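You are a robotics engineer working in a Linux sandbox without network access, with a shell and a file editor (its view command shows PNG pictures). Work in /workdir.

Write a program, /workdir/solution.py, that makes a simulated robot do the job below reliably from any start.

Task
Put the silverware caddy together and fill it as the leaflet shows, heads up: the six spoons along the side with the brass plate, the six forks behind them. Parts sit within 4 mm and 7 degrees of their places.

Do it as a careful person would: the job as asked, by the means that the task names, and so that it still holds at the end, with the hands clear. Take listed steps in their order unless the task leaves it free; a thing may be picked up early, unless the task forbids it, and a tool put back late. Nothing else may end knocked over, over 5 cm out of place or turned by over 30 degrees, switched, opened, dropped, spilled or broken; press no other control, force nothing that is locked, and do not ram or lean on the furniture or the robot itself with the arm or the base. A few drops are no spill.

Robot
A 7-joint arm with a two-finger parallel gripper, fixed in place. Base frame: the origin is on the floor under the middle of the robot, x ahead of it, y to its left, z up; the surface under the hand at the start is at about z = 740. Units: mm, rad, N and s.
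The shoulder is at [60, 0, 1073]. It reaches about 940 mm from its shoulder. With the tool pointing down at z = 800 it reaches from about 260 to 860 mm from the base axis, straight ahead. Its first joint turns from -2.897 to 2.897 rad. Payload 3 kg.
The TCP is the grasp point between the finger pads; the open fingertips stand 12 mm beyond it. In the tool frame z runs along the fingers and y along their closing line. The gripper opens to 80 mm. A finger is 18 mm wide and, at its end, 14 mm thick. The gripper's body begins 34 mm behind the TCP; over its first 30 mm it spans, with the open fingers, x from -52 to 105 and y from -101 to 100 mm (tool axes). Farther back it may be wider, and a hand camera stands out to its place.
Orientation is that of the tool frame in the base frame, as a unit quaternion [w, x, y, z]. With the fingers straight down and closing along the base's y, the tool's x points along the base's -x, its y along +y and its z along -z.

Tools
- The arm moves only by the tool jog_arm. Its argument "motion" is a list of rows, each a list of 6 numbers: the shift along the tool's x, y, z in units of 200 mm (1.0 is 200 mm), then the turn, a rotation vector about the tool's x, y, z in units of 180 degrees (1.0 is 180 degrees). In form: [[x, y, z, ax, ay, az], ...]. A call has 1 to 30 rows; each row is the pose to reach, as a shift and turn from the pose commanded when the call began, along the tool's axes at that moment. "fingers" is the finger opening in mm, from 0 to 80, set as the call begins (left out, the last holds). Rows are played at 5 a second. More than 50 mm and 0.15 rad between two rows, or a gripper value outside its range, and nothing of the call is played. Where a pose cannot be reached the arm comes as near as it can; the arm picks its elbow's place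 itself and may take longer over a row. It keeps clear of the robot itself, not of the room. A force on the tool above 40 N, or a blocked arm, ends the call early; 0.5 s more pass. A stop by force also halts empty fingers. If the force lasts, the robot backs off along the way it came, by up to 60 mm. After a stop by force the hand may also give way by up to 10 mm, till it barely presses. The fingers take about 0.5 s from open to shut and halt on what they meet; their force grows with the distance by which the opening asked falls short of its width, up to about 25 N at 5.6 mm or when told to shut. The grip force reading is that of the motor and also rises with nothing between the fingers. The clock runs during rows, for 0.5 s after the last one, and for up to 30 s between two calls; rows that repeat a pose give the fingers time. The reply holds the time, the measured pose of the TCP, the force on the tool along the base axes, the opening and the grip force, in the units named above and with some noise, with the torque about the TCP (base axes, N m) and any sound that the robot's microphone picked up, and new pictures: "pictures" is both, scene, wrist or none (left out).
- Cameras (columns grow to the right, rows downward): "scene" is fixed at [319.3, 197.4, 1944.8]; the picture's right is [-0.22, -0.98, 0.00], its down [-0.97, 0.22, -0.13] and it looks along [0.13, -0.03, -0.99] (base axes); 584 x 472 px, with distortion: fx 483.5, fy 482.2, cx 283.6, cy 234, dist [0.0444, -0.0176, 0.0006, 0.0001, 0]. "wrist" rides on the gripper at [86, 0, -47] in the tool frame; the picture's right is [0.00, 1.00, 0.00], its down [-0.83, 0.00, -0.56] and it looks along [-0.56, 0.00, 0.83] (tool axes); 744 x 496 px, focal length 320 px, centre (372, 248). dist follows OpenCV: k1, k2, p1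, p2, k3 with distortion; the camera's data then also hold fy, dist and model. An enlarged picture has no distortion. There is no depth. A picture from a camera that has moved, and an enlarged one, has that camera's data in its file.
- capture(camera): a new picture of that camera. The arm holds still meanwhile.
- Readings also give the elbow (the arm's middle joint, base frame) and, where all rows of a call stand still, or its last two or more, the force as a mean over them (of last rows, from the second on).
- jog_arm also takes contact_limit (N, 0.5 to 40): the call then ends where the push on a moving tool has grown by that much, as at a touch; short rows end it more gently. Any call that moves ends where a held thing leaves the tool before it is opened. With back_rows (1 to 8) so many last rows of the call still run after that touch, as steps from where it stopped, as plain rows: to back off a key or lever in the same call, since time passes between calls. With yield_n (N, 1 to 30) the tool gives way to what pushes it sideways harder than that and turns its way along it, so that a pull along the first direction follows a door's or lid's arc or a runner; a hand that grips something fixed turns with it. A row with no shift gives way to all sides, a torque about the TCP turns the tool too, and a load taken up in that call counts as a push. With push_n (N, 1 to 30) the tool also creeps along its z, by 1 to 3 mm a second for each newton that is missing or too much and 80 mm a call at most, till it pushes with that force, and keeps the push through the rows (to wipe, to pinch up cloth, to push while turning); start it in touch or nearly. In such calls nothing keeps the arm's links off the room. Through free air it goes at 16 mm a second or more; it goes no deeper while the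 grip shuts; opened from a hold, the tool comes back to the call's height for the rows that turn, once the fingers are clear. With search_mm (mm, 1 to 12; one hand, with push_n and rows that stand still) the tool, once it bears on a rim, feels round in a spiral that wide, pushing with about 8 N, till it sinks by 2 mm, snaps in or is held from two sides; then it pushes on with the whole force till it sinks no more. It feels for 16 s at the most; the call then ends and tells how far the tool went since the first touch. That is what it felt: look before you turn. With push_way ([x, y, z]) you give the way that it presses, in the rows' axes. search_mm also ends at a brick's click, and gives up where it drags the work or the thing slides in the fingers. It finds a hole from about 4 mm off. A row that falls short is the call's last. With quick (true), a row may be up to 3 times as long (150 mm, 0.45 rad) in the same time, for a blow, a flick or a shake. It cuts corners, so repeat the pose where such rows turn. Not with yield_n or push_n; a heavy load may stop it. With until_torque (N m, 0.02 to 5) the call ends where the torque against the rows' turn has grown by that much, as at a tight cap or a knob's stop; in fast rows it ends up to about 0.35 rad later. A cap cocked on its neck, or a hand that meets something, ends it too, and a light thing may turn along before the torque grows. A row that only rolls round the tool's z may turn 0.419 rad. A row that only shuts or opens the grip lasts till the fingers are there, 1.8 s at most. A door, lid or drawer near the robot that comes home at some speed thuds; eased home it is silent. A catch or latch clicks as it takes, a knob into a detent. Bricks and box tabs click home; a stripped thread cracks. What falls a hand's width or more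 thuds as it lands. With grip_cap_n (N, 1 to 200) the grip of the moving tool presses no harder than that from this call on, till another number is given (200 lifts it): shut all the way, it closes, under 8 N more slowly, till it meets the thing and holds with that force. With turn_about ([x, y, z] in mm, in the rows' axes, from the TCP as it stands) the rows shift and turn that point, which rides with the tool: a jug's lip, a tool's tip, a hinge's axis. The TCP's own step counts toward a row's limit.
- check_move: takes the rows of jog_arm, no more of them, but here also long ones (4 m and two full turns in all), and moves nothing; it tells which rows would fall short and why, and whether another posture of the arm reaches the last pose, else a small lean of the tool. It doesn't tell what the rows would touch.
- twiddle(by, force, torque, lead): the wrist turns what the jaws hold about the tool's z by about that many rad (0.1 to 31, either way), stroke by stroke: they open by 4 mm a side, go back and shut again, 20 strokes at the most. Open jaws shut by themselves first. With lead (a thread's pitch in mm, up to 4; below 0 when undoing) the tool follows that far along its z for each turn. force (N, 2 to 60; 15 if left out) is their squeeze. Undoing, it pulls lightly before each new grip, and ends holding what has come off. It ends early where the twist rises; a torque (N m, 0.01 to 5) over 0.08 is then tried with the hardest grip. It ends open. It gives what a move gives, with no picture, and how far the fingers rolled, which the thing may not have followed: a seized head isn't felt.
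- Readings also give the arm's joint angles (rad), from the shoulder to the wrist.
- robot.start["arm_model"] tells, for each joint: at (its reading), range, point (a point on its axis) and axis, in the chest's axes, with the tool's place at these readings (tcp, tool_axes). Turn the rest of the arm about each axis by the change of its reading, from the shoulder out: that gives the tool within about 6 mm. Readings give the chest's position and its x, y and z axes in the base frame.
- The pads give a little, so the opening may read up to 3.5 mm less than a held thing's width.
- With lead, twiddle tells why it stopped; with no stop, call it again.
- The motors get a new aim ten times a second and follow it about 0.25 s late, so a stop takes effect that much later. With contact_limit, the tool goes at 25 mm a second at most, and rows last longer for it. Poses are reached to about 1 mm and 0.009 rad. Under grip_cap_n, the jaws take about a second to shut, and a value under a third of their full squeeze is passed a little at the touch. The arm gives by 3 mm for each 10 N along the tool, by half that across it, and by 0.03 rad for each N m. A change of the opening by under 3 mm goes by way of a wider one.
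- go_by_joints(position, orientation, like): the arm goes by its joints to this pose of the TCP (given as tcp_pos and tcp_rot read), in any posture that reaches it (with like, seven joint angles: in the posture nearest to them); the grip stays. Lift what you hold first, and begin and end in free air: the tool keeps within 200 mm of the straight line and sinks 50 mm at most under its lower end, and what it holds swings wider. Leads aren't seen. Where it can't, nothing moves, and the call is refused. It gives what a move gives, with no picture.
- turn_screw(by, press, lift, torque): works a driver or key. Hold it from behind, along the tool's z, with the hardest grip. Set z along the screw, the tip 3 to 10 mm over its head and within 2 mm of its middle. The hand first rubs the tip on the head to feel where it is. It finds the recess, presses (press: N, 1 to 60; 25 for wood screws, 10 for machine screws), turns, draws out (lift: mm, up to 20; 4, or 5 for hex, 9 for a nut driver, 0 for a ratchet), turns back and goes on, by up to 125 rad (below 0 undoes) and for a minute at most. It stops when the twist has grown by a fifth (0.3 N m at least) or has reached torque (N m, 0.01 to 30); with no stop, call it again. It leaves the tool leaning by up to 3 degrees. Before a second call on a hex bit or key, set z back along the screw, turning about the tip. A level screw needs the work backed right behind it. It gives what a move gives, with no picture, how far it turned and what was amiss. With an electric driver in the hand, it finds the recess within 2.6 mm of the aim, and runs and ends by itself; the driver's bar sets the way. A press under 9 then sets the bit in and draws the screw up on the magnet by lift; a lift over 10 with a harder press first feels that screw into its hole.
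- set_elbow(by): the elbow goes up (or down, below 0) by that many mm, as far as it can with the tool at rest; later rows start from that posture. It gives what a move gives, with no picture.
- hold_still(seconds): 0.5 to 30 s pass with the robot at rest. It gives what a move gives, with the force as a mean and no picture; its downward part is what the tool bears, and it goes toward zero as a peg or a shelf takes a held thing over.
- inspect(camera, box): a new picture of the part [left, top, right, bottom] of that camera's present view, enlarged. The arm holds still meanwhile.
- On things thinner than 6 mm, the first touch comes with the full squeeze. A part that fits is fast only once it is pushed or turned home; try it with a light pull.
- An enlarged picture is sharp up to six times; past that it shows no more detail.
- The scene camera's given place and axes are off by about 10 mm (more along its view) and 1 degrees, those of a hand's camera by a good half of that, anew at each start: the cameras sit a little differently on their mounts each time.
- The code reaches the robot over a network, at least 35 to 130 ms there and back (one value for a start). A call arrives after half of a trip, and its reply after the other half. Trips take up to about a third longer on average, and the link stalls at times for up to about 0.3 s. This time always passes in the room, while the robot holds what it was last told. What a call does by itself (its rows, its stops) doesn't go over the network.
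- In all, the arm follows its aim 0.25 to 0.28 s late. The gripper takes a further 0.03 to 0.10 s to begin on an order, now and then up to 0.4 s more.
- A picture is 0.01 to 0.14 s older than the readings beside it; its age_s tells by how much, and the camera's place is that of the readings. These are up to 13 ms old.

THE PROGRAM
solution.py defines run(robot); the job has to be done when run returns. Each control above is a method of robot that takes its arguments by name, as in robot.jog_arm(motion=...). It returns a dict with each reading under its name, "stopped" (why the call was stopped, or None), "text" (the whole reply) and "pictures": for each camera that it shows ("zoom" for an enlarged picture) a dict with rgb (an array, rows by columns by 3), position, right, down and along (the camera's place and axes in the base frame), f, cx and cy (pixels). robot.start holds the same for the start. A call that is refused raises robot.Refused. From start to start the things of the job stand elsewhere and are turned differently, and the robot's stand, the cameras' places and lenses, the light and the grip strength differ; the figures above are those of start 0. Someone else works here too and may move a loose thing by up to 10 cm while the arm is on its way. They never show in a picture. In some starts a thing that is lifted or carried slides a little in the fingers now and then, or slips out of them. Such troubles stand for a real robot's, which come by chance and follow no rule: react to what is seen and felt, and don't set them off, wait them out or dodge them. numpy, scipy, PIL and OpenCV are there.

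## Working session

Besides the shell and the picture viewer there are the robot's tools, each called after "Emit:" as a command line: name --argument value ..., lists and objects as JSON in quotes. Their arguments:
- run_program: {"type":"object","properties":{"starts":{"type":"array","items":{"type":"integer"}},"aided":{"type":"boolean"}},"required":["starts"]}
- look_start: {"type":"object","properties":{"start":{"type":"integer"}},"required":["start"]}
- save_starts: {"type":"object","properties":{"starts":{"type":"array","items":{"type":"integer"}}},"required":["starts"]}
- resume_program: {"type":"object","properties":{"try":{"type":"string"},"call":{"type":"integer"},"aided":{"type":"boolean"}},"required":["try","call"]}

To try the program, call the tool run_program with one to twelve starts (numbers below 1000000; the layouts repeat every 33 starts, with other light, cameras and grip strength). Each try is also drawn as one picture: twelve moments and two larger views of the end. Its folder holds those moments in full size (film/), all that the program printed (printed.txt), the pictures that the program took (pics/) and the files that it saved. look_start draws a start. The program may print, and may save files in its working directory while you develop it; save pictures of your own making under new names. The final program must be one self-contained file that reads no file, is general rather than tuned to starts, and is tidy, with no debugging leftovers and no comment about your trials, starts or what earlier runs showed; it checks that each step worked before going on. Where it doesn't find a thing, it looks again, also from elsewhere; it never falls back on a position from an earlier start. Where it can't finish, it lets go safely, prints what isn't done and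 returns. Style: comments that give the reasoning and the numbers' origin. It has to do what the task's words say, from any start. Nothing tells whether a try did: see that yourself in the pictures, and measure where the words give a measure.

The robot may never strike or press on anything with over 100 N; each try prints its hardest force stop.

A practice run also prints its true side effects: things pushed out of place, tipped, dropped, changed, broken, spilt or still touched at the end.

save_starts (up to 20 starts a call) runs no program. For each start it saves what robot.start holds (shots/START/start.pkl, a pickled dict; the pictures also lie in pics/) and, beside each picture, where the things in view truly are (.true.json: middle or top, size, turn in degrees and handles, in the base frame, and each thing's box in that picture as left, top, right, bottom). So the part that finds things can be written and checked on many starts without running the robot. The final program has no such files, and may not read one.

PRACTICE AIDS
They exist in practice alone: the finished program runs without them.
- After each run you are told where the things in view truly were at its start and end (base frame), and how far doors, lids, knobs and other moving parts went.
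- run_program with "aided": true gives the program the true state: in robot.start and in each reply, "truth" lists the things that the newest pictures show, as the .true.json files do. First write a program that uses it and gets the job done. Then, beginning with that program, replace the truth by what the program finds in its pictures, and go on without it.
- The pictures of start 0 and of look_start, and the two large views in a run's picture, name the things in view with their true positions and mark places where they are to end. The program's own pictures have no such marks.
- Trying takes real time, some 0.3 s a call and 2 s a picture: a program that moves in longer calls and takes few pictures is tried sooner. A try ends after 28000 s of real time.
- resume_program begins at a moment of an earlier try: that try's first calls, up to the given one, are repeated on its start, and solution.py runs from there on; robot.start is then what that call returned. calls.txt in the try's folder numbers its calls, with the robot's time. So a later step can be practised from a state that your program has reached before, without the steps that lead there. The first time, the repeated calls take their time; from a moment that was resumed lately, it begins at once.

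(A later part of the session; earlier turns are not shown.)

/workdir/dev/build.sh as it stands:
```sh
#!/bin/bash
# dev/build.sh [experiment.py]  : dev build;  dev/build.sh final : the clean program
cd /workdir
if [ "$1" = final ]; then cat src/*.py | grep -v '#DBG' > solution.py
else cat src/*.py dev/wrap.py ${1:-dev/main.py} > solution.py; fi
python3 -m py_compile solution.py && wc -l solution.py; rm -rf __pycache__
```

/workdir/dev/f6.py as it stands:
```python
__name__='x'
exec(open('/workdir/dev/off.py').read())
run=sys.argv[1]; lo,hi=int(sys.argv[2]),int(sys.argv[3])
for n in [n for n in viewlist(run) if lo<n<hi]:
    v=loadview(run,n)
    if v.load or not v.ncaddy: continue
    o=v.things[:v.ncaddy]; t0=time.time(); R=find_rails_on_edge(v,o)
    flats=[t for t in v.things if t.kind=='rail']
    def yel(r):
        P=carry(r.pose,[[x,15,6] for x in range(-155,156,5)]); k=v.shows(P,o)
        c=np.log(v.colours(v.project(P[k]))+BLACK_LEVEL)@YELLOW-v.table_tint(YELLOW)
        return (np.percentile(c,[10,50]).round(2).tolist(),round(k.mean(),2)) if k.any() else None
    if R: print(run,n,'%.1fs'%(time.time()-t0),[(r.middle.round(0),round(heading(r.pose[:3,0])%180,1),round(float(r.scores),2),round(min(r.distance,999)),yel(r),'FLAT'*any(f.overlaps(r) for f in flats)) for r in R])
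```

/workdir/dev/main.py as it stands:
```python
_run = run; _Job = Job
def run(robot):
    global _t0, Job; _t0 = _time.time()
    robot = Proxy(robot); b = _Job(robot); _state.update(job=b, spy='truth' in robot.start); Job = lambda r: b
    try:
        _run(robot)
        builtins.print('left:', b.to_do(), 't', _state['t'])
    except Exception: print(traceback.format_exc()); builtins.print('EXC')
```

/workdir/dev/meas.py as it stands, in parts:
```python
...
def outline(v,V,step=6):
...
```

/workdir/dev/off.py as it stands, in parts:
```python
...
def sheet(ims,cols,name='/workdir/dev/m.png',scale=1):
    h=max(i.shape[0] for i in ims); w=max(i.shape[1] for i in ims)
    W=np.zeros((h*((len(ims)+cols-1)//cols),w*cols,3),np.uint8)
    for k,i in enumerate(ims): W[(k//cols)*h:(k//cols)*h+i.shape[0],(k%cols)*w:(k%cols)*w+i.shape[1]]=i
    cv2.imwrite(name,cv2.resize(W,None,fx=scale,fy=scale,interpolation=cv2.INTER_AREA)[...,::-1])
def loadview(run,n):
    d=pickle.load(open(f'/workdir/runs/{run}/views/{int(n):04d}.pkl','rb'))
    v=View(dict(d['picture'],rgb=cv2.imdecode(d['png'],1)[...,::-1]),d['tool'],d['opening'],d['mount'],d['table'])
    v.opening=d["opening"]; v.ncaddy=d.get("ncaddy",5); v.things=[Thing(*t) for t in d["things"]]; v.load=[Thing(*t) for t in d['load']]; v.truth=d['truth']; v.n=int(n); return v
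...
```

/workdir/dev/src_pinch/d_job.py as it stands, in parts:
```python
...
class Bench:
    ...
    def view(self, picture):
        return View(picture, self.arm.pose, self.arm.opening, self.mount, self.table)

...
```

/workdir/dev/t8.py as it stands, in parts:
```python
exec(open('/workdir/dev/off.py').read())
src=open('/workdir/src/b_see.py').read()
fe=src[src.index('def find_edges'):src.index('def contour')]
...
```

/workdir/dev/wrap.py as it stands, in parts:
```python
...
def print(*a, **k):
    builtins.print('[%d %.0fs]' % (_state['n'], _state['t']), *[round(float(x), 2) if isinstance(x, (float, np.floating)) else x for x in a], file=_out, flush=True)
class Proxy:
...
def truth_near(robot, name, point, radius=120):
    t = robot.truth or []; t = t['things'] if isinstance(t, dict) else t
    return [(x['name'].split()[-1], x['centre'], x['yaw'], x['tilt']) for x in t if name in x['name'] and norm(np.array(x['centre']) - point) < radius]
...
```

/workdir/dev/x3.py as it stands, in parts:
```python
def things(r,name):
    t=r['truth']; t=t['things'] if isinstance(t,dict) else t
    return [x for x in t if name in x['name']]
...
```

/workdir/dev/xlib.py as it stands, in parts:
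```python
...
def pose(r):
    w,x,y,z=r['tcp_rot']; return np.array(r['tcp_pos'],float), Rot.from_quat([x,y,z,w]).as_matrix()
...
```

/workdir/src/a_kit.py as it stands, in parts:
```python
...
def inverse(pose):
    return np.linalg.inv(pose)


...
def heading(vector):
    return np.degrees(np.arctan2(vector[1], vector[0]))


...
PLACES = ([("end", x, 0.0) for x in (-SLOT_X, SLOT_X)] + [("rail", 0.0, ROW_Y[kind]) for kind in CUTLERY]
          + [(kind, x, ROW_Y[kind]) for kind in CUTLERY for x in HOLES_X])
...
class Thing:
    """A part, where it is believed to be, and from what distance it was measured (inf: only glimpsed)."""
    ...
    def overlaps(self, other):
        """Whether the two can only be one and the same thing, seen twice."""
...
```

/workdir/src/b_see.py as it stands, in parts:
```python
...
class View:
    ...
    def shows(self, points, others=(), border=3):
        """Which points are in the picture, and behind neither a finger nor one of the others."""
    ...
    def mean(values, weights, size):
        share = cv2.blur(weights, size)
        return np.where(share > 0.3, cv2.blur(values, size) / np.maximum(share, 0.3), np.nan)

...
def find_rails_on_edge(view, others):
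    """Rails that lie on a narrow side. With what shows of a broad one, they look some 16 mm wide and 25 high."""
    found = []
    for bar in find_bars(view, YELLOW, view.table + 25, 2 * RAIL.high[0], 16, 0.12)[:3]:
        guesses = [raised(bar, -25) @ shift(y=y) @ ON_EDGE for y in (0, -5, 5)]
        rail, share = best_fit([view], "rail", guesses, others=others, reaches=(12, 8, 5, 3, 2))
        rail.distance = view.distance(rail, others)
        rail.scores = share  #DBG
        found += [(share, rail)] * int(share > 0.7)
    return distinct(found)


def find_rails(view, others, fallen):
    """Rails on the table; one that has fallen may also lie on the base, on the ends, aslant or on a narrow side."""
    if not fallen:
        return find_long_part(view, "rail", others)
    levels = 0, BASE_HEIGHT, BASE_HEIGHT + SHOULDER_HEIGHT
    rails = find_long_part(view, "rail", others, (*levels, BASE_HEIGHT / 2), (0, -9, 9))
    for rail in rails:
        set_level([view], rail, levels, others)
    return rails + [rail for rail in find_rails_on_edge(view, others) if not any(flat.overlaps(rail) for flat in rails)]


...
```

View /workdir/dev/m.png

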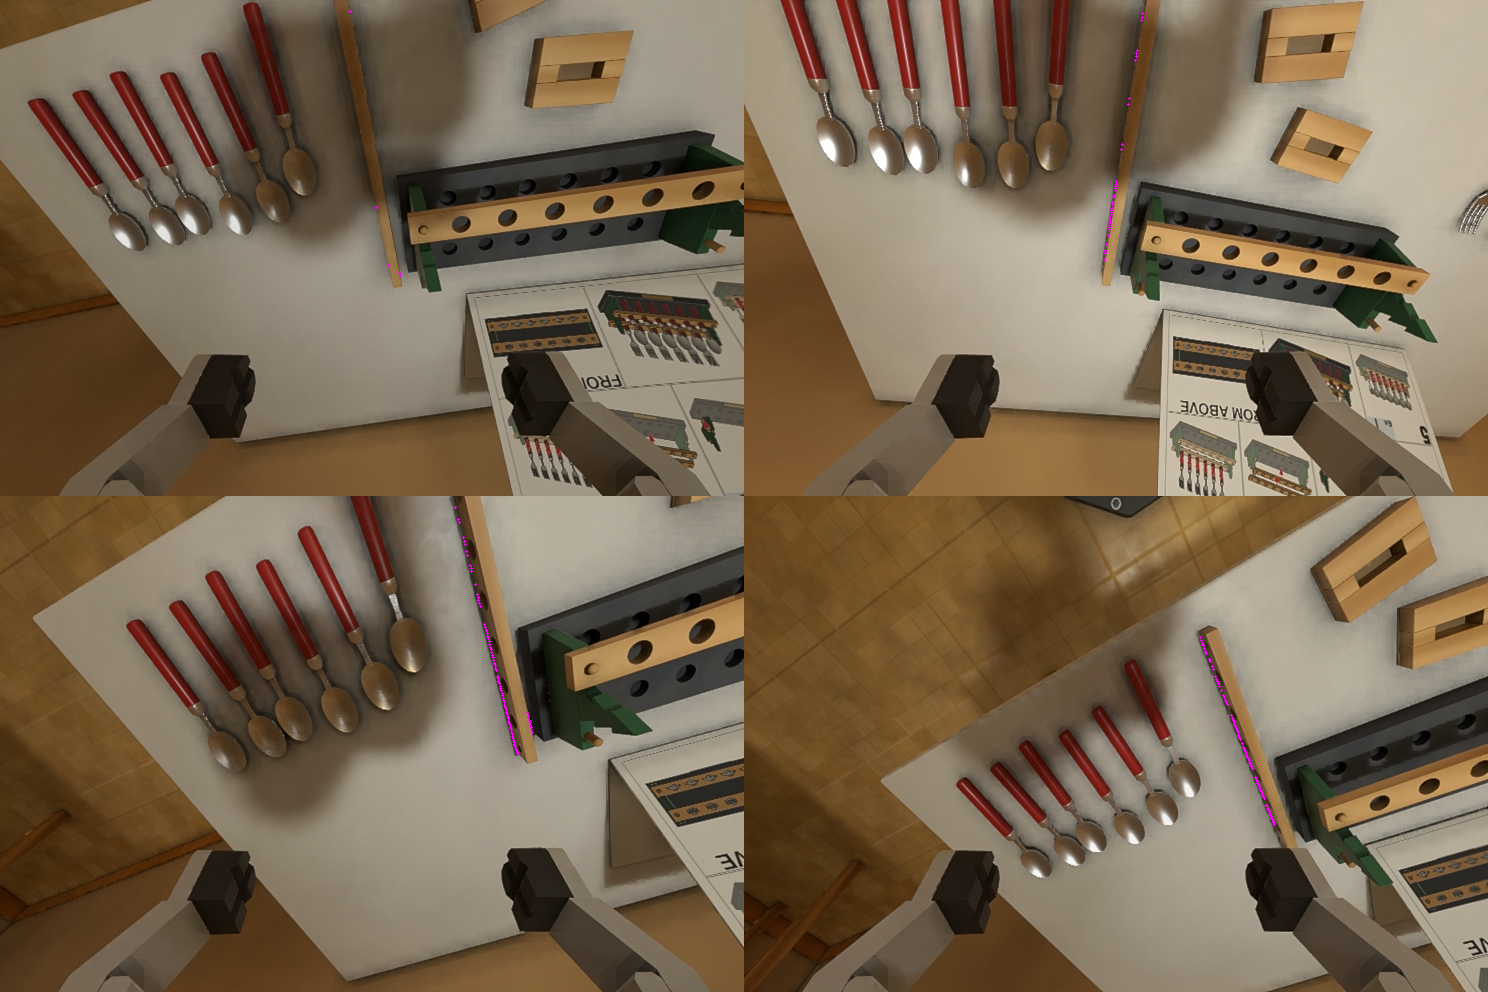

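```bash
cd /workdir; python3 - <<'EOF'
p='src/b_see.py'; s=open(p).read()
s=s.replace('''        found += [(share, rail)] * int(share > 0.7)
''','''        # The foot of the broad side is often lost in shadow, which costs up to 0.4 of the outline.
        if share > 0.55 and view.shows(rail.points, others).mean() > 0.6:
            found.append((share, rail))
''')
open(p,'w').write(s)
EOF
(python3 dev/f6.py 049_start56 76 125; python3 dev/f6.py 049_start56 8 76;python3 dev/f6.py 049_start32 8 76) > dev/out/f6a.txt & (python3 dev/f6.py 049_start11 8 85; python3 dev/f6.py 049_start20 8 85; python3 dev/f6.py 049_start13 8 85) > dev/out/f6b.txt; wait; cat dev/out/f6?.txt | sed 's/np.float64//g; s/array//g'; sed -n 70,84p runs/049_start56/calls.txt | cut -c1-150; grep -n -B8 -A8 Trouble runs/049_start56/out.txt | head -50 | cut -c1-200; sed -n 72,84p runs/049_start56/calls.log | cut -c1-220
```

```text
049_start56 84 1.2s [(([533., 300., 755.]), (42.9), 0.99, 371, ([0.32, 0.46], (0.97)), '')]
049_start56 85 1.5s [(([535., 301., 755.]), (42.9), 0.99, 477, ([0.31, 0.34], (1.0)), '')]
049_start56 86 1.5s [(([533., 300., 755.]), (43.1), 0.83, 376, ([0.31, 0.35], (0.97)), '')]
049_start56 87 1.3s [(([533., 300., 755.]), (43.1), 0.82, 376, ([0.31, 0.35], (0.97)), '')]
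049_start56 94 1.2s [(([534., 301., 755.]), (43.1), 1.0, 999, ([0.36, 0.39], (0.71)), '')]
049_start56 96 1.1s [(([533., 300., 755.]), (42.9), 0.58, 999, ([0.26, 0.31], (0.81)), '')]
049_start56 103 1.1s [(([533., 301., 755.]), (43.0), 0.63, 999, ([0.32, 0.37], (0.81)), '')]
049_start56 104 1.5s [(([533., 301., 755.]), (43.0), 0.64, 999, ([0.32, 0.37], (0.81)), '')]
049_start56 111 1.4s [(([533., 301., 755.]), (43.1), 1.0, 999, ([0.36, 0.4], (0.71)), '')]
049_start56 113 1.6s [(([532., 301., 755.]), (42.9), 0.57, 999, ([0.27, 0.31], (0.81)), '')]
049_start56 120 2.0s [(([533., 301., 755.]), (43.0), 0.65, 999, ([0.31, 0.37], (0.83)), '')]
049_start56 121 1.8s [(([533., 301., 755.]), (43.1), 0.66, 999, ([0.31, 0.37], (0.83)), '')]
049_start11 33 1.4s [(([299., 543., 756.]), (45.3), 0.86, 344, ([0.35, 0.41], (1.0)), 'FLAT')]
049_start20 71 1.1s [(([517., 543., 755.]), (158.8), 0.86, 999, ([0.38, 0.46], (0.95)), '')]
049_start20 74 1.0s [(([189., 236., 755.]), (3.1), 0.62, 999, ([0.31, 0.33], (0.56)), '')]
70 184.7 s jog_arm
71 185.6 s jog_arm
72 187.4 s jog_arm
73 188.8 s jog_arm
74 190.2 s jog_arm
75 192.9 s jog_arm
76 193.7 s jog_arm
77 194.8 s jog_arm
78 196.2 s jog_arm
79 197.4 s jog_arm
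80 201.0 s jog_arm
81 202.0 s go_by_joints
82 205.2 s jog_arm
83 208.3 s jog_arm
84 213.7 s jog_arm
30-[60 162s] held rail 2 0.89 [-0.59 -0.08  0.5 ] [ 0.81 -0.58 -0.06] [-0.74 -0.25  0.18]
31-[60 162s] base edges 0.99 163
32-[63 167s] stop rail -5.0 [ 1.28 -0.04 -0.2 ] [0.06, 0.06, -0.03]
33-[66 174s] confirm ('rail', 0.0, 34.0) 0.88 [ 1.36 -0.1   0.  ]
34-[66 174s] FITTED ('rail', 0.0, 34.0) [('rail', [446.0, 473.0, 824.0], 131.0, 0)] [444.98 472.73 824.3 ] 130.48 real 203 cpu 20
35-[67 177s] choose 4.43 [-22.    0.   14.5] 15.57 82.51
36-[68 183s] last look rail 0.98 [ 0.13 -0.06  0.  ]
37-[73 189s] grasp rail 29.2 [-0.75  0.17 -0.6 ]
38:[75 193s] Trouble: the move was stopped in row 8: the held thing left the tool.
39-[76 194s]    truth [('rail', [446.0, 473.0, 824.0], 131.0, 0), ('rail', [533.0, 301.0, 755.0], 43.0, 90)] tcp [536.7 288.9 929.6]
40-[82 205s] base 0.86 [ 0.04 -0.26  0.  ]
41-[82 205s] base then 2 0.86 [0. 0. 0.]
42:[86 228s] Trouble: the rail is not where it was.
43-[87 235s]    truth [] tcp [ 524.   275.6 1058.9]
44-[93 246s] base 0.86 [ 0.28 -0.07  0.  ]
45-[93 246s] base then 2 0.86 [ 0.28 -0.07  0.  ]
46:[103 304s] Trouble: no loose rail is to be seen.
47-[104 307s]    truth [] tcp [ 481.4  118.8 1016.2]
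48-[110 319s] base 0.88 [0.44 0.19 0.  ]
49-[110 319s] base then 2 0.88 [0.44 0.19 0.  ]
50:[120 378s] Trouble: no loose rail is to be seen.
51-[121 382s]    truth [] tcp [ 483.8  123.  1017.5]
52-[127 393s] base 0.87 [ 0.61 -0.36  0.  ]
53-[127 393s] base then 2 0.87 [ 0.61 -0.36  0.  ]
54:[137 464s] Trouble: no loose rail is to be seen.
55-[138 470s]    truth [] tcp [ 481.9  116.8 1017.2]
56-[144 481s] base 0.87 [0.27 0.18 0.  ]
57-[144 481s] base then 2 0.87 [0.27 0.18 0.  ]
58:[154 552s] Trouble: no loose rail is to be seen.
59-[155 557s]    truth [] tcp [ 481.1  119.6 1016.1]
60-[161 568s] base 0.86 [0.25 0.02 0.  ]
61-[161 568s] base then 2 0.86 [0.25 0.02 0.  ]
62:[171 640s] Trouble: no loose rail is to be seen.
63-[172 646s]    truth [] tcp [ 482.5  122.3 1016.2]
64-[178 657s] base 0.87 [ 0.24 -0.38  0.  ]
65-[178 657s] base then 2 0.87 [ 0.24 -0.38  0.  ]
66:[188 727s] Trouble: no loose rail is to be seen.
67-[189 734s]    truth [] tcp [ 484.   117.5 1015.9]
68-[194 742s] Not done: the rail at x = 0, y = -34 on the base.
69-[194 742s] Not done: the fork at x = -110, y = 34 on the base.
70-[194 742s] Not done: the fork at x = -66, y = 34 on the base.
71-[194 742s] Not done: the fork at x = -22, y = 34 on the base.
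72-[194 742s] Not done: the fork at x = 22, y = 34 on the base.
73-[194 742s] Not done: the fork at x = 66, y = 34 on the base.
74-[194 742s] Not done: the fork at x = 110, y = 34 on the base.
72 jog_arm 6 {'contact_limit': 3.0} -> 187.4 [536.8, 272.1, 754.4] [0.0, -0.387, 0.922, 0.001] F [-0.4, 0.2, 0.9] T [0.03, 0.0, -0.02] w 42.2 0.0 J [ 42.  35. -11. 124.  16.  22. -27.]  
73 jog_arm 3 {'fingers': 0.0} -> 188.8 [536.8, 272.0, 754.2] [0.0, -0.387, 0.922, 0.001] F [0.03, 0.07, -0.09] T [0.01, 0.0, -0.03] w 29.2 21.1 J [ 42.  35. -10. 124.  16.  22. -27.]  
74 jog_arm 4 {} -> 190.2 [535.8, 271.4, 784.5] [0.0, -0.388, 0.922, 0.001] F [-0.7, -1.0, -0.2] T [0.01, 0.0, 0.03] w 29.2 21.0 J [ 43.  30. -12. 126.  15.  25. -26.]  
75 jog_arm 21 {'pictures': 'wrist'} -> 192.9 [536.0, 290.2, 928.9] [-0.001, -0.431, 0.902, 0.002] F [-0.4, 1.0, 0.3] T [-0.08, -0.06, 0.0] w 0.0 16.2 J [ 46.  13. -15. 125.   5.  43. -23.] stopped in row 8: the held thin
76 jog_arm 1 {'pictures': 'wrist'} -> 193.7 [536.7, 288.9, 929.6] [0.0, -0.43, 0.903, 0.002] F [0.13, 0.03, 0.1] T [-0.02, 0.02, -0.01] w 0.0 16.5 J [ 46.  13. -15. 125.   5.  43. -23.]  
77 jog_arm 2 {} -> 194.8 [536.7, 288.9, 929.6] [0.0, -0.43, 0.903, 0.002] F [0.28, -0.18, 0.07] T [0.02, 0.02, -0.02] w 0.0 17.1 J [ 46.  13. -15. 125.   5.  43. -23.]  
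78 jog_arm 3 {'fingers': 8.0} -> 196.2 [536.7, 288.9, 929.6] [0.0, -0.43, 0.903, 0.002] F [0.05, 0.28, 0.01] T [-0.01, -0.01, 0.01] w 8.0 0.2 J [ 46.  13. -15. 125.   5.  43. -23.]  
79 jog_arm 3 {} -> 197.4 [536.7, 287.8, 969.9] [0.0, -0.43, 0.903, 0.002] F [-0.2, -0.4, 0.4] T [-0.01, -0.04, 0.03] w 8.0 0.2 J [ 46.   9. -15. 123.   3.  48. -22.]  
80 jog_arm 15 {} -> 201.0 [317.9, 306.5, 1151.1] [0.0, -0.424, 0.906, 0.001] F [-0.74, -0.09, 0.23] T [-0.03, 0.02, 0.0] w 8.0 0.1 J [ 53. -29.  -3. 135.  -1.  73.   1.]  
81 go_by_joints 0 {'position': [315.5887575257341, 307.77507172926903, 1150.3], 'orientation': [5.542663158751187e-17, -0.4250165327288251, 0.9051855869970354, 2.6024756819553095e-17], 'like': [0.8779602999892528, -0.436
82 jog_arm 13 {'fingers': 80.0, 'pictures': 'wrist'} -> 205.2 [455.7, 482.5, 1012.4] [-0.031, -0.427, 0.903, -0.017] F [0.23, -0.05, -0.58] T [-0.01, 0.03, 0.0] w 80.2 0.1 J [ 47.  18.   4. 102.  -1.  64.   1.]  
83 jog_arm 10 {'fingers': 80.0, 'pictures': 'wrist'} -> 208.3 [515.4, 287.4, 1051.6] [-0.026, -0.276, 0.961, -0.007] F [0.34, -0.5, 0.04] T [-0.01, -0.04, 0.01] w 80.2 0.0 J [ 36.   1.  -4. 119.   0.  63.   0.]  
84 jog_arm 5 {'fingers': 80.0, 'pictures': 'wrist'} -> 213.7 [516.5, 287.7, 1054.8] [-0.026, -0.276, 0.961, -0.007] F [-0.02, 0.4, -0.07] T [-0.03, 0.01, -0.01] w 80.2 0.0 J [ 36.   1.  -4. 119.   0.  63.   0.]  
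```

```bash
cd /workdir; python3 - <<'EOF'
p='src/b_see.py'; s=open(p).read()
old='''    return rails + [rail for rail in find_rails_on_edge(view, others) if not any(flat.overlaps(rail) for flat in rails)]
'''
new='''    on_edge = find_rails_on_edge(view, others + rails)
    return rails + [rail for rail in on_edge if not any(flat.overlaps(rail) for flat in rails)]
'''
assert old in s; s=s.replace(old,new); open(p,'w').write(s)
EOF
cat > dev/x11.py <<'EOF'
_run = run; _Job = Job
def run(robot):
    """test only: goes on from try 049_start56 after the rail has fallen, with the state of that moment"""
    global _t0, Job; _t0 = _time.time()
    load = lambda n: pickle.load(open('/workdir/runs/049_start56/views/%04d.pkl' % n, 'rb'))
    robot = Proxy(robot); robot.start = dict(robot.start); robot.start.setdefault('arm_model', {'point': [0, [60, 0, 0]]})
    b = _Job(robot); _state.update(job=b, spy=False, n=76); Job = lambda r: b
    d = load(76); things = [Thing(*t) for t in d['things']]
    b.mount, b.table, b.base, b.fitted = d['mount'], d['table'], things[0], PLACES[:3]
    b.loose = [t for t in things[4:] if t.kind != 'holder']; b.holders = [t for t in things if t.kind == 'holder']
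    b.vacated = [Thing(*t) for t in load(55)['things'][3:] if t[0] == 'rail']
    b.held = Thing('rail', inverse(d['tool']) @ d['load'][0][1]); b.taken = b.vacated[-1]
    print([t.kind for t in b.loose], len(b.vacated))
    todo = b.to_do
    b.to_do = lambda: [p for p in todo() if p[0] == 'rail']
    try:
        _run(robot)
    except Exception: print(traceback.format_exc()); builtins.print('EXC')
EOF
dev/build.sh dev/x11.py
```

```text
2186 solution.py
```

Emit:
resume_program --try "049_start56" --call 76 --aided true

```text
start 56: the program ran to its end; ended at 376 s after 56 calls; force stops 0; side effects: none; picture: runs/050_start56/film.png
truly, at the start (base frame, mm): slate caddy base middle [471.0, 495.0, 753.0], turned 130.0 degrees; pine tree end middle [350.0, 418.0, 813.0], turned -54.0 degrees; pine tree end middle [326.0, 315.0, 813.0], turned -35.0 degrees; caddy rail middle [279.0, 603.0, 746.0], turned 47.0 degrees; caddy rail middle [553.0, 288.0, 746.0], turned 45.0 degrees; bistro fork middle [172.0, 580.0, 747.0], turned -48.0 degrees; bistro fork middle [145.0, 620.0, 747.0], turned -43.0 degrees; bistro fork middle [120.0, 654.0, 747.0], turned -45.0 degrees; bistro fork middle [80.0, 681.0, 747.0], turned -44.0 degrees; bistro fork middle [50.0, 715.0, 747.0], turned -43.0 degrees; bistro fork middle [22.0, 785.0, 747.0], turned -52.0 degrees; bistro spoon middle [535.0, 189.0, 747.0], turned -48.0 degrees; bistro spoon middle [587.0, 174.0, 747.0], turned -43.0 degrees; bistro spoon middle [627.0, 143.0, 747.0], turned -45.0 degrees; bistro spoon middle [653.0, 100.0, 747.0], turned -47.0 degrees; bistro spoon middle [687.0, 74.0, 747.0], turned -43.0 degrees
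truly, at the end (base frame, mm): slate caddy base middle [471.0, 495.0, 753.0], turned 130.0 degrees; pine tree end middle [566.0, 383.0, 818.0], turned -140.0 degrees; pine tree end middle [376.0, 607.0, 818.0], turned -139.0 degrees; caddy rail middle [446.0, 473.0, 824.0], turned 130.0 degrees; caddy rail middle [496.0, 517.0, 824.0], turned 130.0 degrees; bistro fork middle [172.0, 580.0, 747.0], turned -48.0 degrees; bistro fork middle [145.0, 620.0, 747.0], turned -43.0 degrees; bistro fork middle [120.0, 654.0, 747.0], turned -45.0 degrees; bistro fork middle [80.0, 681.0, 747.0], turned -44.0 degrees; bistro fork middle [50.0, 715.0, 747.0], turned -43.0 degrees; bistro fork middle [22.0, 785.0, 747.0], turned -52.0 degrees; bistro spoon middle [535.0, 189.0, 747.0], turned -48.0 degrees; bistro spoon middle [587.0, 174.0, 747.0], turned -43.0 degrees; bistro spoon middle [627.0, 143.0, 747.0], turned -45.0 degrees; bistro spoon middle [653.0, 100.0, 747.0], turned -47.0 degrees; bistro spoon middle [687.0, 74.0, 747.0], turned -43.0 degrees
```

```bash
cd /workdir; cut -c1-220 runs/050_start56/out.txt; cut -c1-200 runs/050_start56/calls.log | sed -n 8,40p
```

```text
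[76 0s] ['fork', 'fork', 'fork', 'fork', 'fork', 'fork', 'spoon', 'spoon', 'spoon', 'spoon', 'spoon', 'spoon'] 2
[86 246s] Trouble: no loose rail is to be seen.
[87 249s]    truth [] tcp [ 484.8  118.1 1016.8]
[93 260s] base 0.87 [0.6  0.17 0.  ]
[93 260s] base then 2 0.87 [0.6  0.17 0.  ]
[97 280s] Trouble: the rail is not where it was.
[98 285s]    truth [] tcp [ 471.3  104.2 1055.4]
[104 296s] base 0.87 [0.16 0.39 0.  ]
[104 296s] base then 2 0.87 [0.16 0.39 0.  ]
[105 299s] lay flat 8.62 [-88.   9.   6.] [549.58 291.47 756.48]
[106 315s] last look rail 0.95 [-0.2   0.25  0.  ]
[110 321s] grasp rail 11.5 [ 0.79 -0.06  0.31]
[116 335s] choose 4.42 [-22.    0.   14.5] 14.99 82.51
[117 346s] last look rail 0.98 [0.49 0.47 0.  ]
[122 352s] grasp rail 28.9 [-0.72 -0.56 -1.  ]
[124 359s] held rail 2 0.87 [-1.24 -0.07  0.61] [ 0.87 -0.39  0.33] [-1.33 -0.41  0.45]
[124 359s] base edges 1.0 90
[127 364s] stop rail -5.0 [-0.36 -0.59  0.1 ] [0.03, 0.06, 0.05]
[130 371s] confirm ('rail', 0.0, -34.0) 0.92 [-0.57 -0.5   0.  ]
[130 371s] FITTED ('rail', 0.0, -34.0) [('rail', [496.0, 517.0, 824.0], 130.0, 180)] [496.71 516.87 824.3 ] 130.48 real 224 cpu 52
[132 376s] The caddy is built and filled.
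84 jog_arm 12 {'pictures': 'wrist'} -> 235.8 [645.2, 418.2, 1019.6] [-0.064, -0.303, 0.951, -0.022] F [0.08, -0.44, 0.06] T [0.0, 0.01, 0.02] w 0.0 16.5 J [40. 41. -8. 65.  5. 83. -2.]  
85 jog_arm 23 {'pictures': 'wrist'} -> 241.6 [93.0, 436.6, 1017.2] [-0.053, -0.676, 0.733, -0.044] F [0.02, 0.0, -0.05] T [-0.03, -0.02, -0.01] w 0.0 16.3 J [ 74. -11.  11. 138.   3.  61.  -2.]  
86 jog_arm 17 {'pictures': 'wrist'} -> 246.5 [484.8, 118.0, 1016.8] [-0.069, -0.133, 0.989, -0.01] F [-0.1, -0.3, 0.1] T [-0.04, 0.02, -0.02] w 0.0 16.3 J [ 38. -11. -22. 137.  -5.  61.   4.]  
87 jog_arm 1 {'pictures': 'wrist'} -> 248.8 [484.8, 118.1, 1016.8] [-0.069, -0.133, 0.989, -0.01] F [0.06, 0.21, -0.15] T [-0.01, 0.02, 0.02] w 0.0 15.9 J [ 38. -11. -22. 137.  -5.  61.   4.]  
88 jog_arm 2 {} -> 249.8 [484.8, 118.1, 1016.8] [-0.069, -0.133, 0.989, -0.01] F [0.02, -0.26, 0.08] T [-0.06, 0.0, 0.0] w 0.0 16.2 J [ 38. -11. -22. 137.  -5.  61.   4.]  
89 jog_arm 3 {'fingers': 8.0} -> 251.3 [484.8, 118.1, 1016.8] [-0.069, -0.133, 0.989, -0.01] F [0.06, -0.29, -0.09] T [0.01, 0.01, 0.01] w 8.2 0.0 J [ 38. -11. -22. 137.  -5.  61.   4.]  
90 jog_arm 3 {} -> 252.5 [486.9, 118.5, 1056.4] [-0.069, -0.133, 0.989, -0.01] F [-0.2, -0.1, -0.3] T [-0.01, 0.0, -0.01] w 8.2 0.1 J [ 38. -13. -21. 133.  -5.  67.   4.]  
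91 jog_arm 14 {} -> 255.9 [315.8, 307.4, 1151.7] [0.0, -0.424, 0.906, 0.001] F [-0.22, 0.4, -0.16] T [0.01, 0.01, -0.01] w 8.2 0.0 J [ 53. -29.  -3. 135.  -1.  73.   1.]  
92 go_by_joints 0 {'position': [315.5887575257341, 307.77507172926903, 1150.3], 'orientation': [5.542663158751187e-17, -0.4250165327288251, 0.9051855869970354, 2.6024756819553095e-17], 'like': [0.8779
93 jog_arm 13 {'fingers': 80.0, 'pictures': 'wrist'} -> 260.1 [456.2, 480.6, 1012.7] [-0.032, -0.426, 0.904, -0.018] F [0.2, 0.35, -0.84] T [0.0, 0.01, 0.0] w 80.2 0.2 J [ 47.  18.   4. 102.  -1.  64.
94 jog_arm 16 {'fingers': 80.0, 'pictures': 'wrist'} -> 264.4 [466.8, 115.4, 1054.6] [-0.025, -0.136, 0.99, -0.002] F [-0.43, -0.63, -0.06] T [0.02, 0.02, -0.01] w 80.2 0.1 J [ 30. -19. -14. 141.  -5.
95 jog_arm 3 {'fingers': 80.0, 'pictures': 'wrist'} -> 268.1 [467.7, 115.7, 1054.4] [-0.025, -0.136, 0.99, -0.002] F [-0.1, -0.4, 0.6] T [0.02, 0.0, 0.03] w 80.2 0.0 J [ 30. -19. -14. 141.  -5.  61.  
96 jog_arm 7 {'fingers': 80.0, 'pictures': 'wrist'} -> 273.3 [433.9, 100.6, 1153.3] [-0.025, -0.136, 0.99, -0.003] F [-0.8, -0.14, -0.05] T [-0.02, 0.01, 0.02] w 80.2 0.1 J [ 29. -30. -11. 135.  -6.  
97 jog_arm 9 {'fingers': 80.0, 'pictures': 'wrist'} -> 280.3 [471.3, 104.2, 1055.3] [-0.026, -0.302, 0.953, -0.009] F [0.42, 0.42, -0.46] T [0.03, -0.02, 0.0] w 80.2 0.0 J [ 33. -20. -18. 140.  -8.  6
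98 jog_arm 1 {'pictures': 'wrist'} -> 285.3 [471.3, 104.2, 1055.4] [-0.026, -0.302, 0.953, -0.009] F [0.01, -0.22, -0.07] T [-0.03, 0.02, -0.02] w 80.2 0.1 J [ 33. -20. -18. 140.  -8.  62. -15.]  
99 jog_arm 2 {} -> 286.4 [471.3, 104.2, 1055.4] [-0.026, -0.302, 0.953, -0.009] F [-0.24, 0.11, 0.24] T [-0.03, -0.01, 0.02] w 80.2 0.2 J [ 33. -20. -18. 140.  -8.  62. -15.]  
100 jog_arm 3 {'fingers': 80.0} -> 287.6 [471.3, 104.2, 1055.4] [-0.026, -0.302, 0.953, -0.009] F [0.04, 0.23, -0.33] T [-0.01, -0.01, -0.01] w 80.2 0.1 J [ 33. -20. -18. 140.  -8.  62. -15.]  
101 jog_arm 3 {} -> 288.8 [472.7, 105.8, 1093.4] [-0.026, -0.302, 0.953, -0.009] F [0.0, -0.6, -0.2] T [-0.03, 0.0, 0.02] w 80.2 0.0 J [ 33. -21. -17. 136.  -8.  67. -14.]  
102 jog_arm 13 {} -> 292.1 [316.3, 306.2, 1149.4] [0.0, -0.427, 0.904, -0.001] F [-0.6, 0.25, 0.24] T [-0.01, 0.04, 0.0] w 80.2 0.1 J [ 47. -29.   2. 136.   1.  73.  -1.]  
103 go_by_joints 0 {'position': [315.5887575257341, 307.77507172926903, 1150.3], 'orientation': [5.542663158751187e-17, -0.4250165327288251, 0.9051855869970354, 2.6024756819553095e-17], 'like': [0.877
104 jog_arm 13 {'fingers': 80.0, 'pictures': 'wrist'} -> 296.2 [455.9, 478.7, 1014.7] [-0.032, -0.424, 0.905, -0.015] F [0.15, 0.21, -0.69] T [-0.01, -0.02, 0.02] w 80.2 0.0 J [ 49.  18.   2. 103.  -1
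105 jog_arm 10 {'fingers': 80.0, 'pictures': 'wrist'} -> 299.2 [497.6, 280.8, 1037.5] [-0.025, -0.277, 0.96, -0.008] F [0.36, -0.79, 0.0] T [0.0, -0.01, -0.04] w 80.2 0.1 J [ 38.  -1.  -5. 124.  -0.  
106 jog_arm 11 {'fingers': 28.0, 'pictures': 'wrist'} -> 315.4 [473.2, 238.1, 807.7] [-0.002, -0.365, 0.931, 0.002] F [0.39, 0.26, -0.53] T [0.02, 0.03, -0.02] w 28.0 0.1 J [ 37.  19.  -6. 141.   7.  
107 jog_arm 3 {} -> 316.6 [468.2, 242.5, 787.3] [0.002, -0.365, 0.931, 0.001] F [-0.5, 0.1, -0.3] T [0.02, 0.0, -0.02] w 28.0 0.0 J [ 37.  22.  -6. 141.   7.  17. -17.]  
108 jog_arm 1 {} -> 317.4 [468.5, 240.5, 788.2] [0.002, -0.365, 0.931, 0.002] F [0.6, 0.0, -0.1] T [0.0, 0.02, -0.05] w 28.0 0.0 J [ 37.  21.  -6. 141.   7.  17. -18.]  
109 jog_arm 8 {'contact_limit': 3.0} -> 319.7 [469.4, 241.0, 764.8] [-0.003, -0.365, 0.931, -0.002] F [0.0, -0.1, 0.0] T [0.0, 0.0, -0.02] w 28.0 0.0 J [ 37.  26.  -5. 140.   8.  15. -18.]  
110 jog_arm 3 {'fingers': 0.0} -> 321.1 [469.4, 240.9, 764.6] [-0.003, -0.365, 0.931, -0.002] F [0.24, -0.18, -0.12] T [-0.02, -0.02, -0.03] w 11.5 21.2 J [ 37.  26.  -5. 140.   8.  15. -18.]  
111 jog_arm 4 {} -> 322.5 [465.7, 241.5, 796.6] [-0.004, -0.365, 0.931, -0.002] F [0.9, -0.2, -0.5] T [-0.06, 0.0, 0.01] w 11.5 20.7 J [ 38.  20.  -6. 141.   6.  19. -16.]  
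112 jog_arm 12 {} -> 325.9 [487.8, 225.6, 798.5] [0.096, -0.375, 0.894, -0.223] F [-0.26, 0.26, -0.95] T [-0.03, 0.05, 0.02] w 11.5 21.2 J [ 53.  23. -22. 138. -55.  23.  39.]  
113 jog_arm 11 {'contact_limit': 3.0} -> 328.7 [489.6, 230.2, 766.0] [0.095, -0.372, 0.896, -0.224] F [0.1, 0.7, -1.0] T [-0.04, 0.03, 0.02] w 11.5 20.5 J [ 54.  29. -22. 135. -56.  21.  43.]  
114 jog_arm 3 {'fingers': 19.5} -> 330.1 [489.5, 230.3, 766.0] [0.095, -0.372, 0.896, -0.224] F [-0.17, 0.05, -0.25] T [0.0, 0.02, 0.02] w 19.8 0.0 J [ 54.  29. -22. 135. -56.  21.  43.]  
115 jog_arm 3 {} -> 331.3 [478.2, 239.4, 792.3] [0.095, -0.372, 0.896, -0.224] F [-0.1, 0.4, -0.2] T [0.0, 0.01, -0.02] w 19.7 0.0 J [ 54.  24. -21. 138. -54.  24.  41.]  
116 jog_arm 16 {'fingers': 80.0, 'pictures': 'wrist'} -> 335.2 [521.7, 270.7, 1044.4] [-0.025, -0.263, 0.965, -0.006] F [0.22, 0.19, 0.21] T [-0.01, -0.02, 0.0] w 79.7 0.0 J [ 51.   1. -21. 121.   1. 
```

View /workdir/runs/050_start56/film.png

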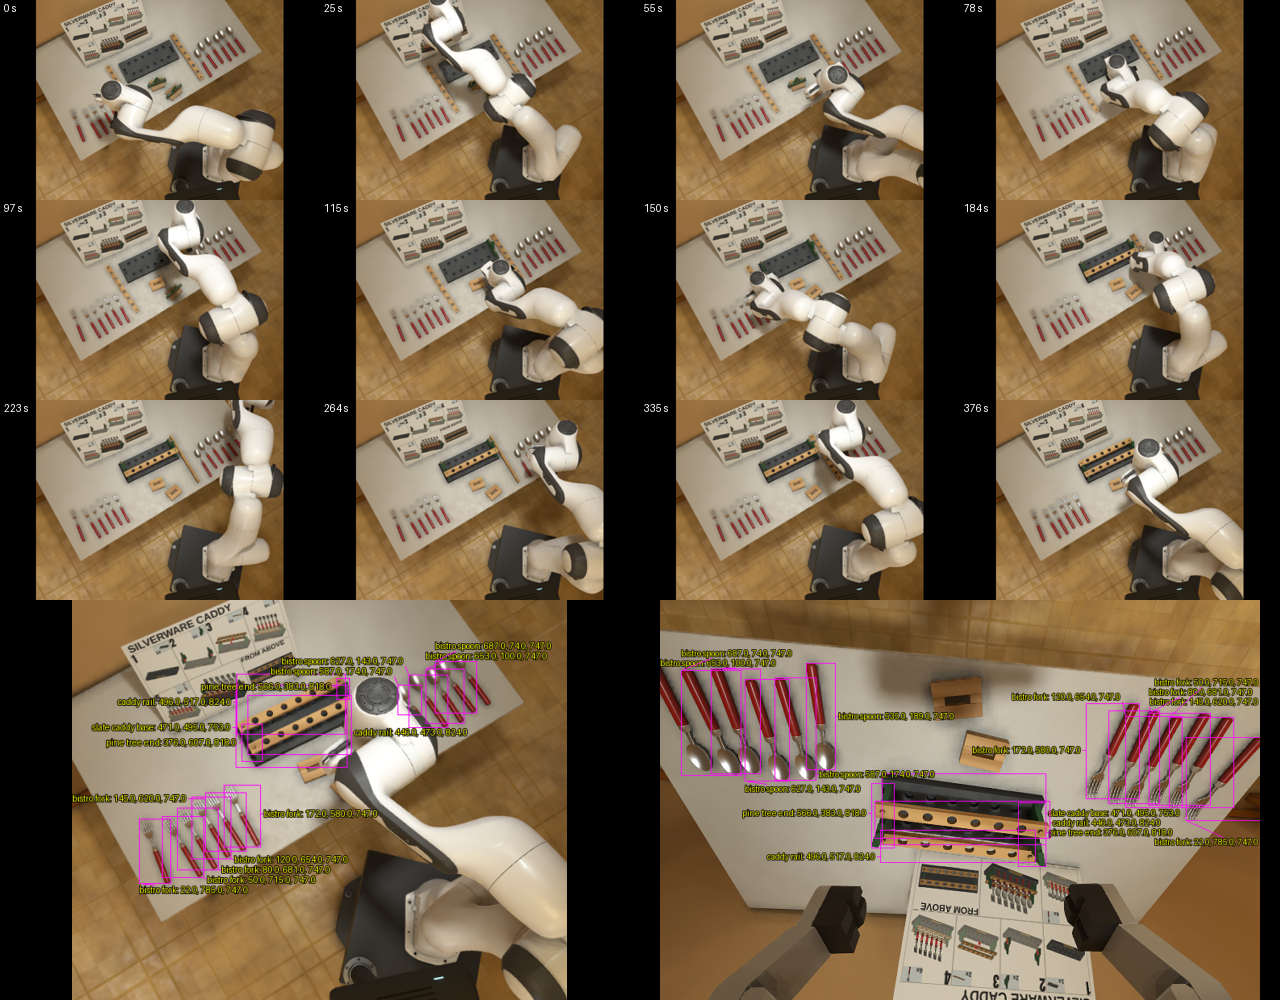

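```bash
cd /workdir; cat > dev/f9.py <<'EOF'
__name__='x'
exec(open('/workdir/dev/off.py').read())
v=loadview('050_start56',130)
im=np.clip(v.rgb,0,255).astype(np.uint8)[190:360,280:620]
sheet([cv2.resize(im,None,fx=4,fy=4,interpolation=cv2.INTER_CUBIC)],1)
EOF
python3 dev/f9.py
```

```text
(no output)
```

View /workdir/dev/m.png

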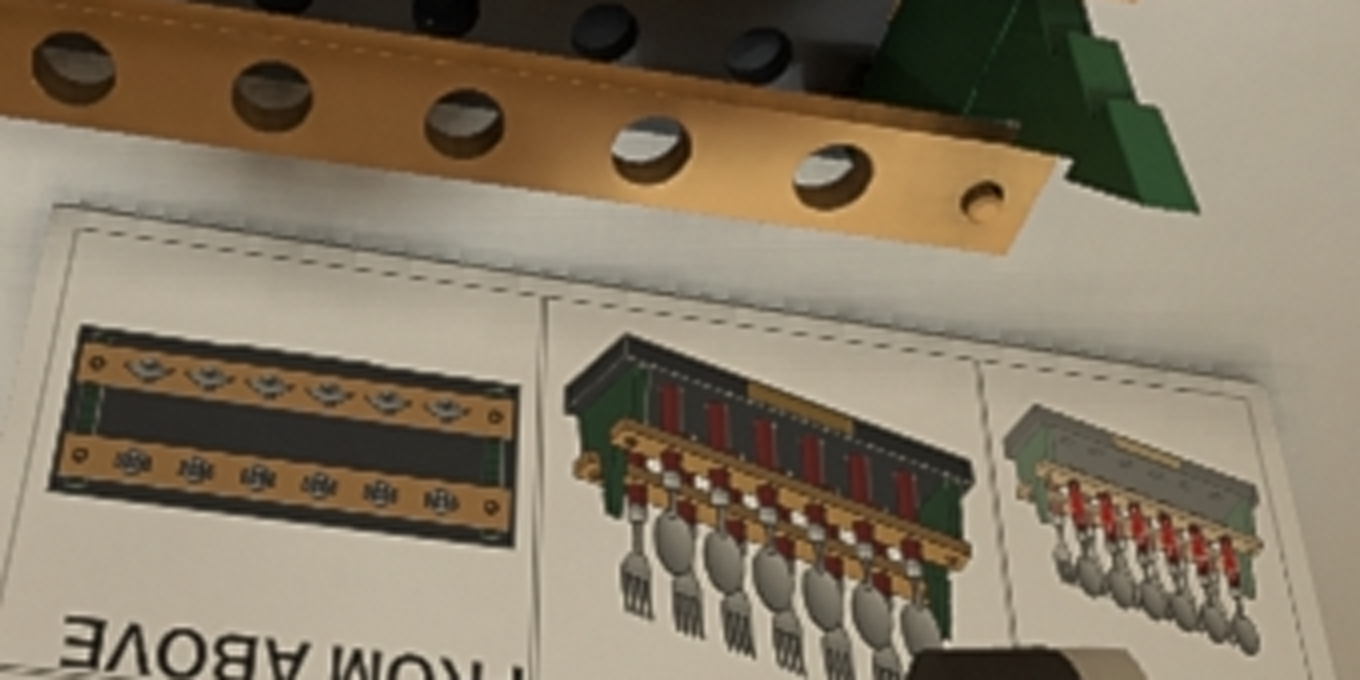

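```bash
cd /workdir; cat > dev/x12.py <<'EOF'
_run = run; _Job = Job
def run(robot):
    """test only: the whole job, with the true place of each piece that was stood up in the log"""
    global _t0, Job; _t0 = _time.time()
    robot = Proxy(robot); b = _Job(robot); _state.update(job=b, spy=False); Job = lambda r: b
    examine = b.examine_staged
    def examine_staged():
        t = examine(); print('STAGED', t.kind, heading(b.staged[1][:3, 0]), heading(t.pose[:3, 0]), [(np.array(c) - t.middle, y, k) for _, c, y, k in truth_near(robot, t.kind, t.middle, 35)]); return t
    b.examine_staged = examine_staged
    try:
        _run(robot)
    except Exception: print(traceback.format_exc()); builtins.print('EXC')
EOF
dev/build.sh dev/x12.py
```

```text
2180 solution.py
```

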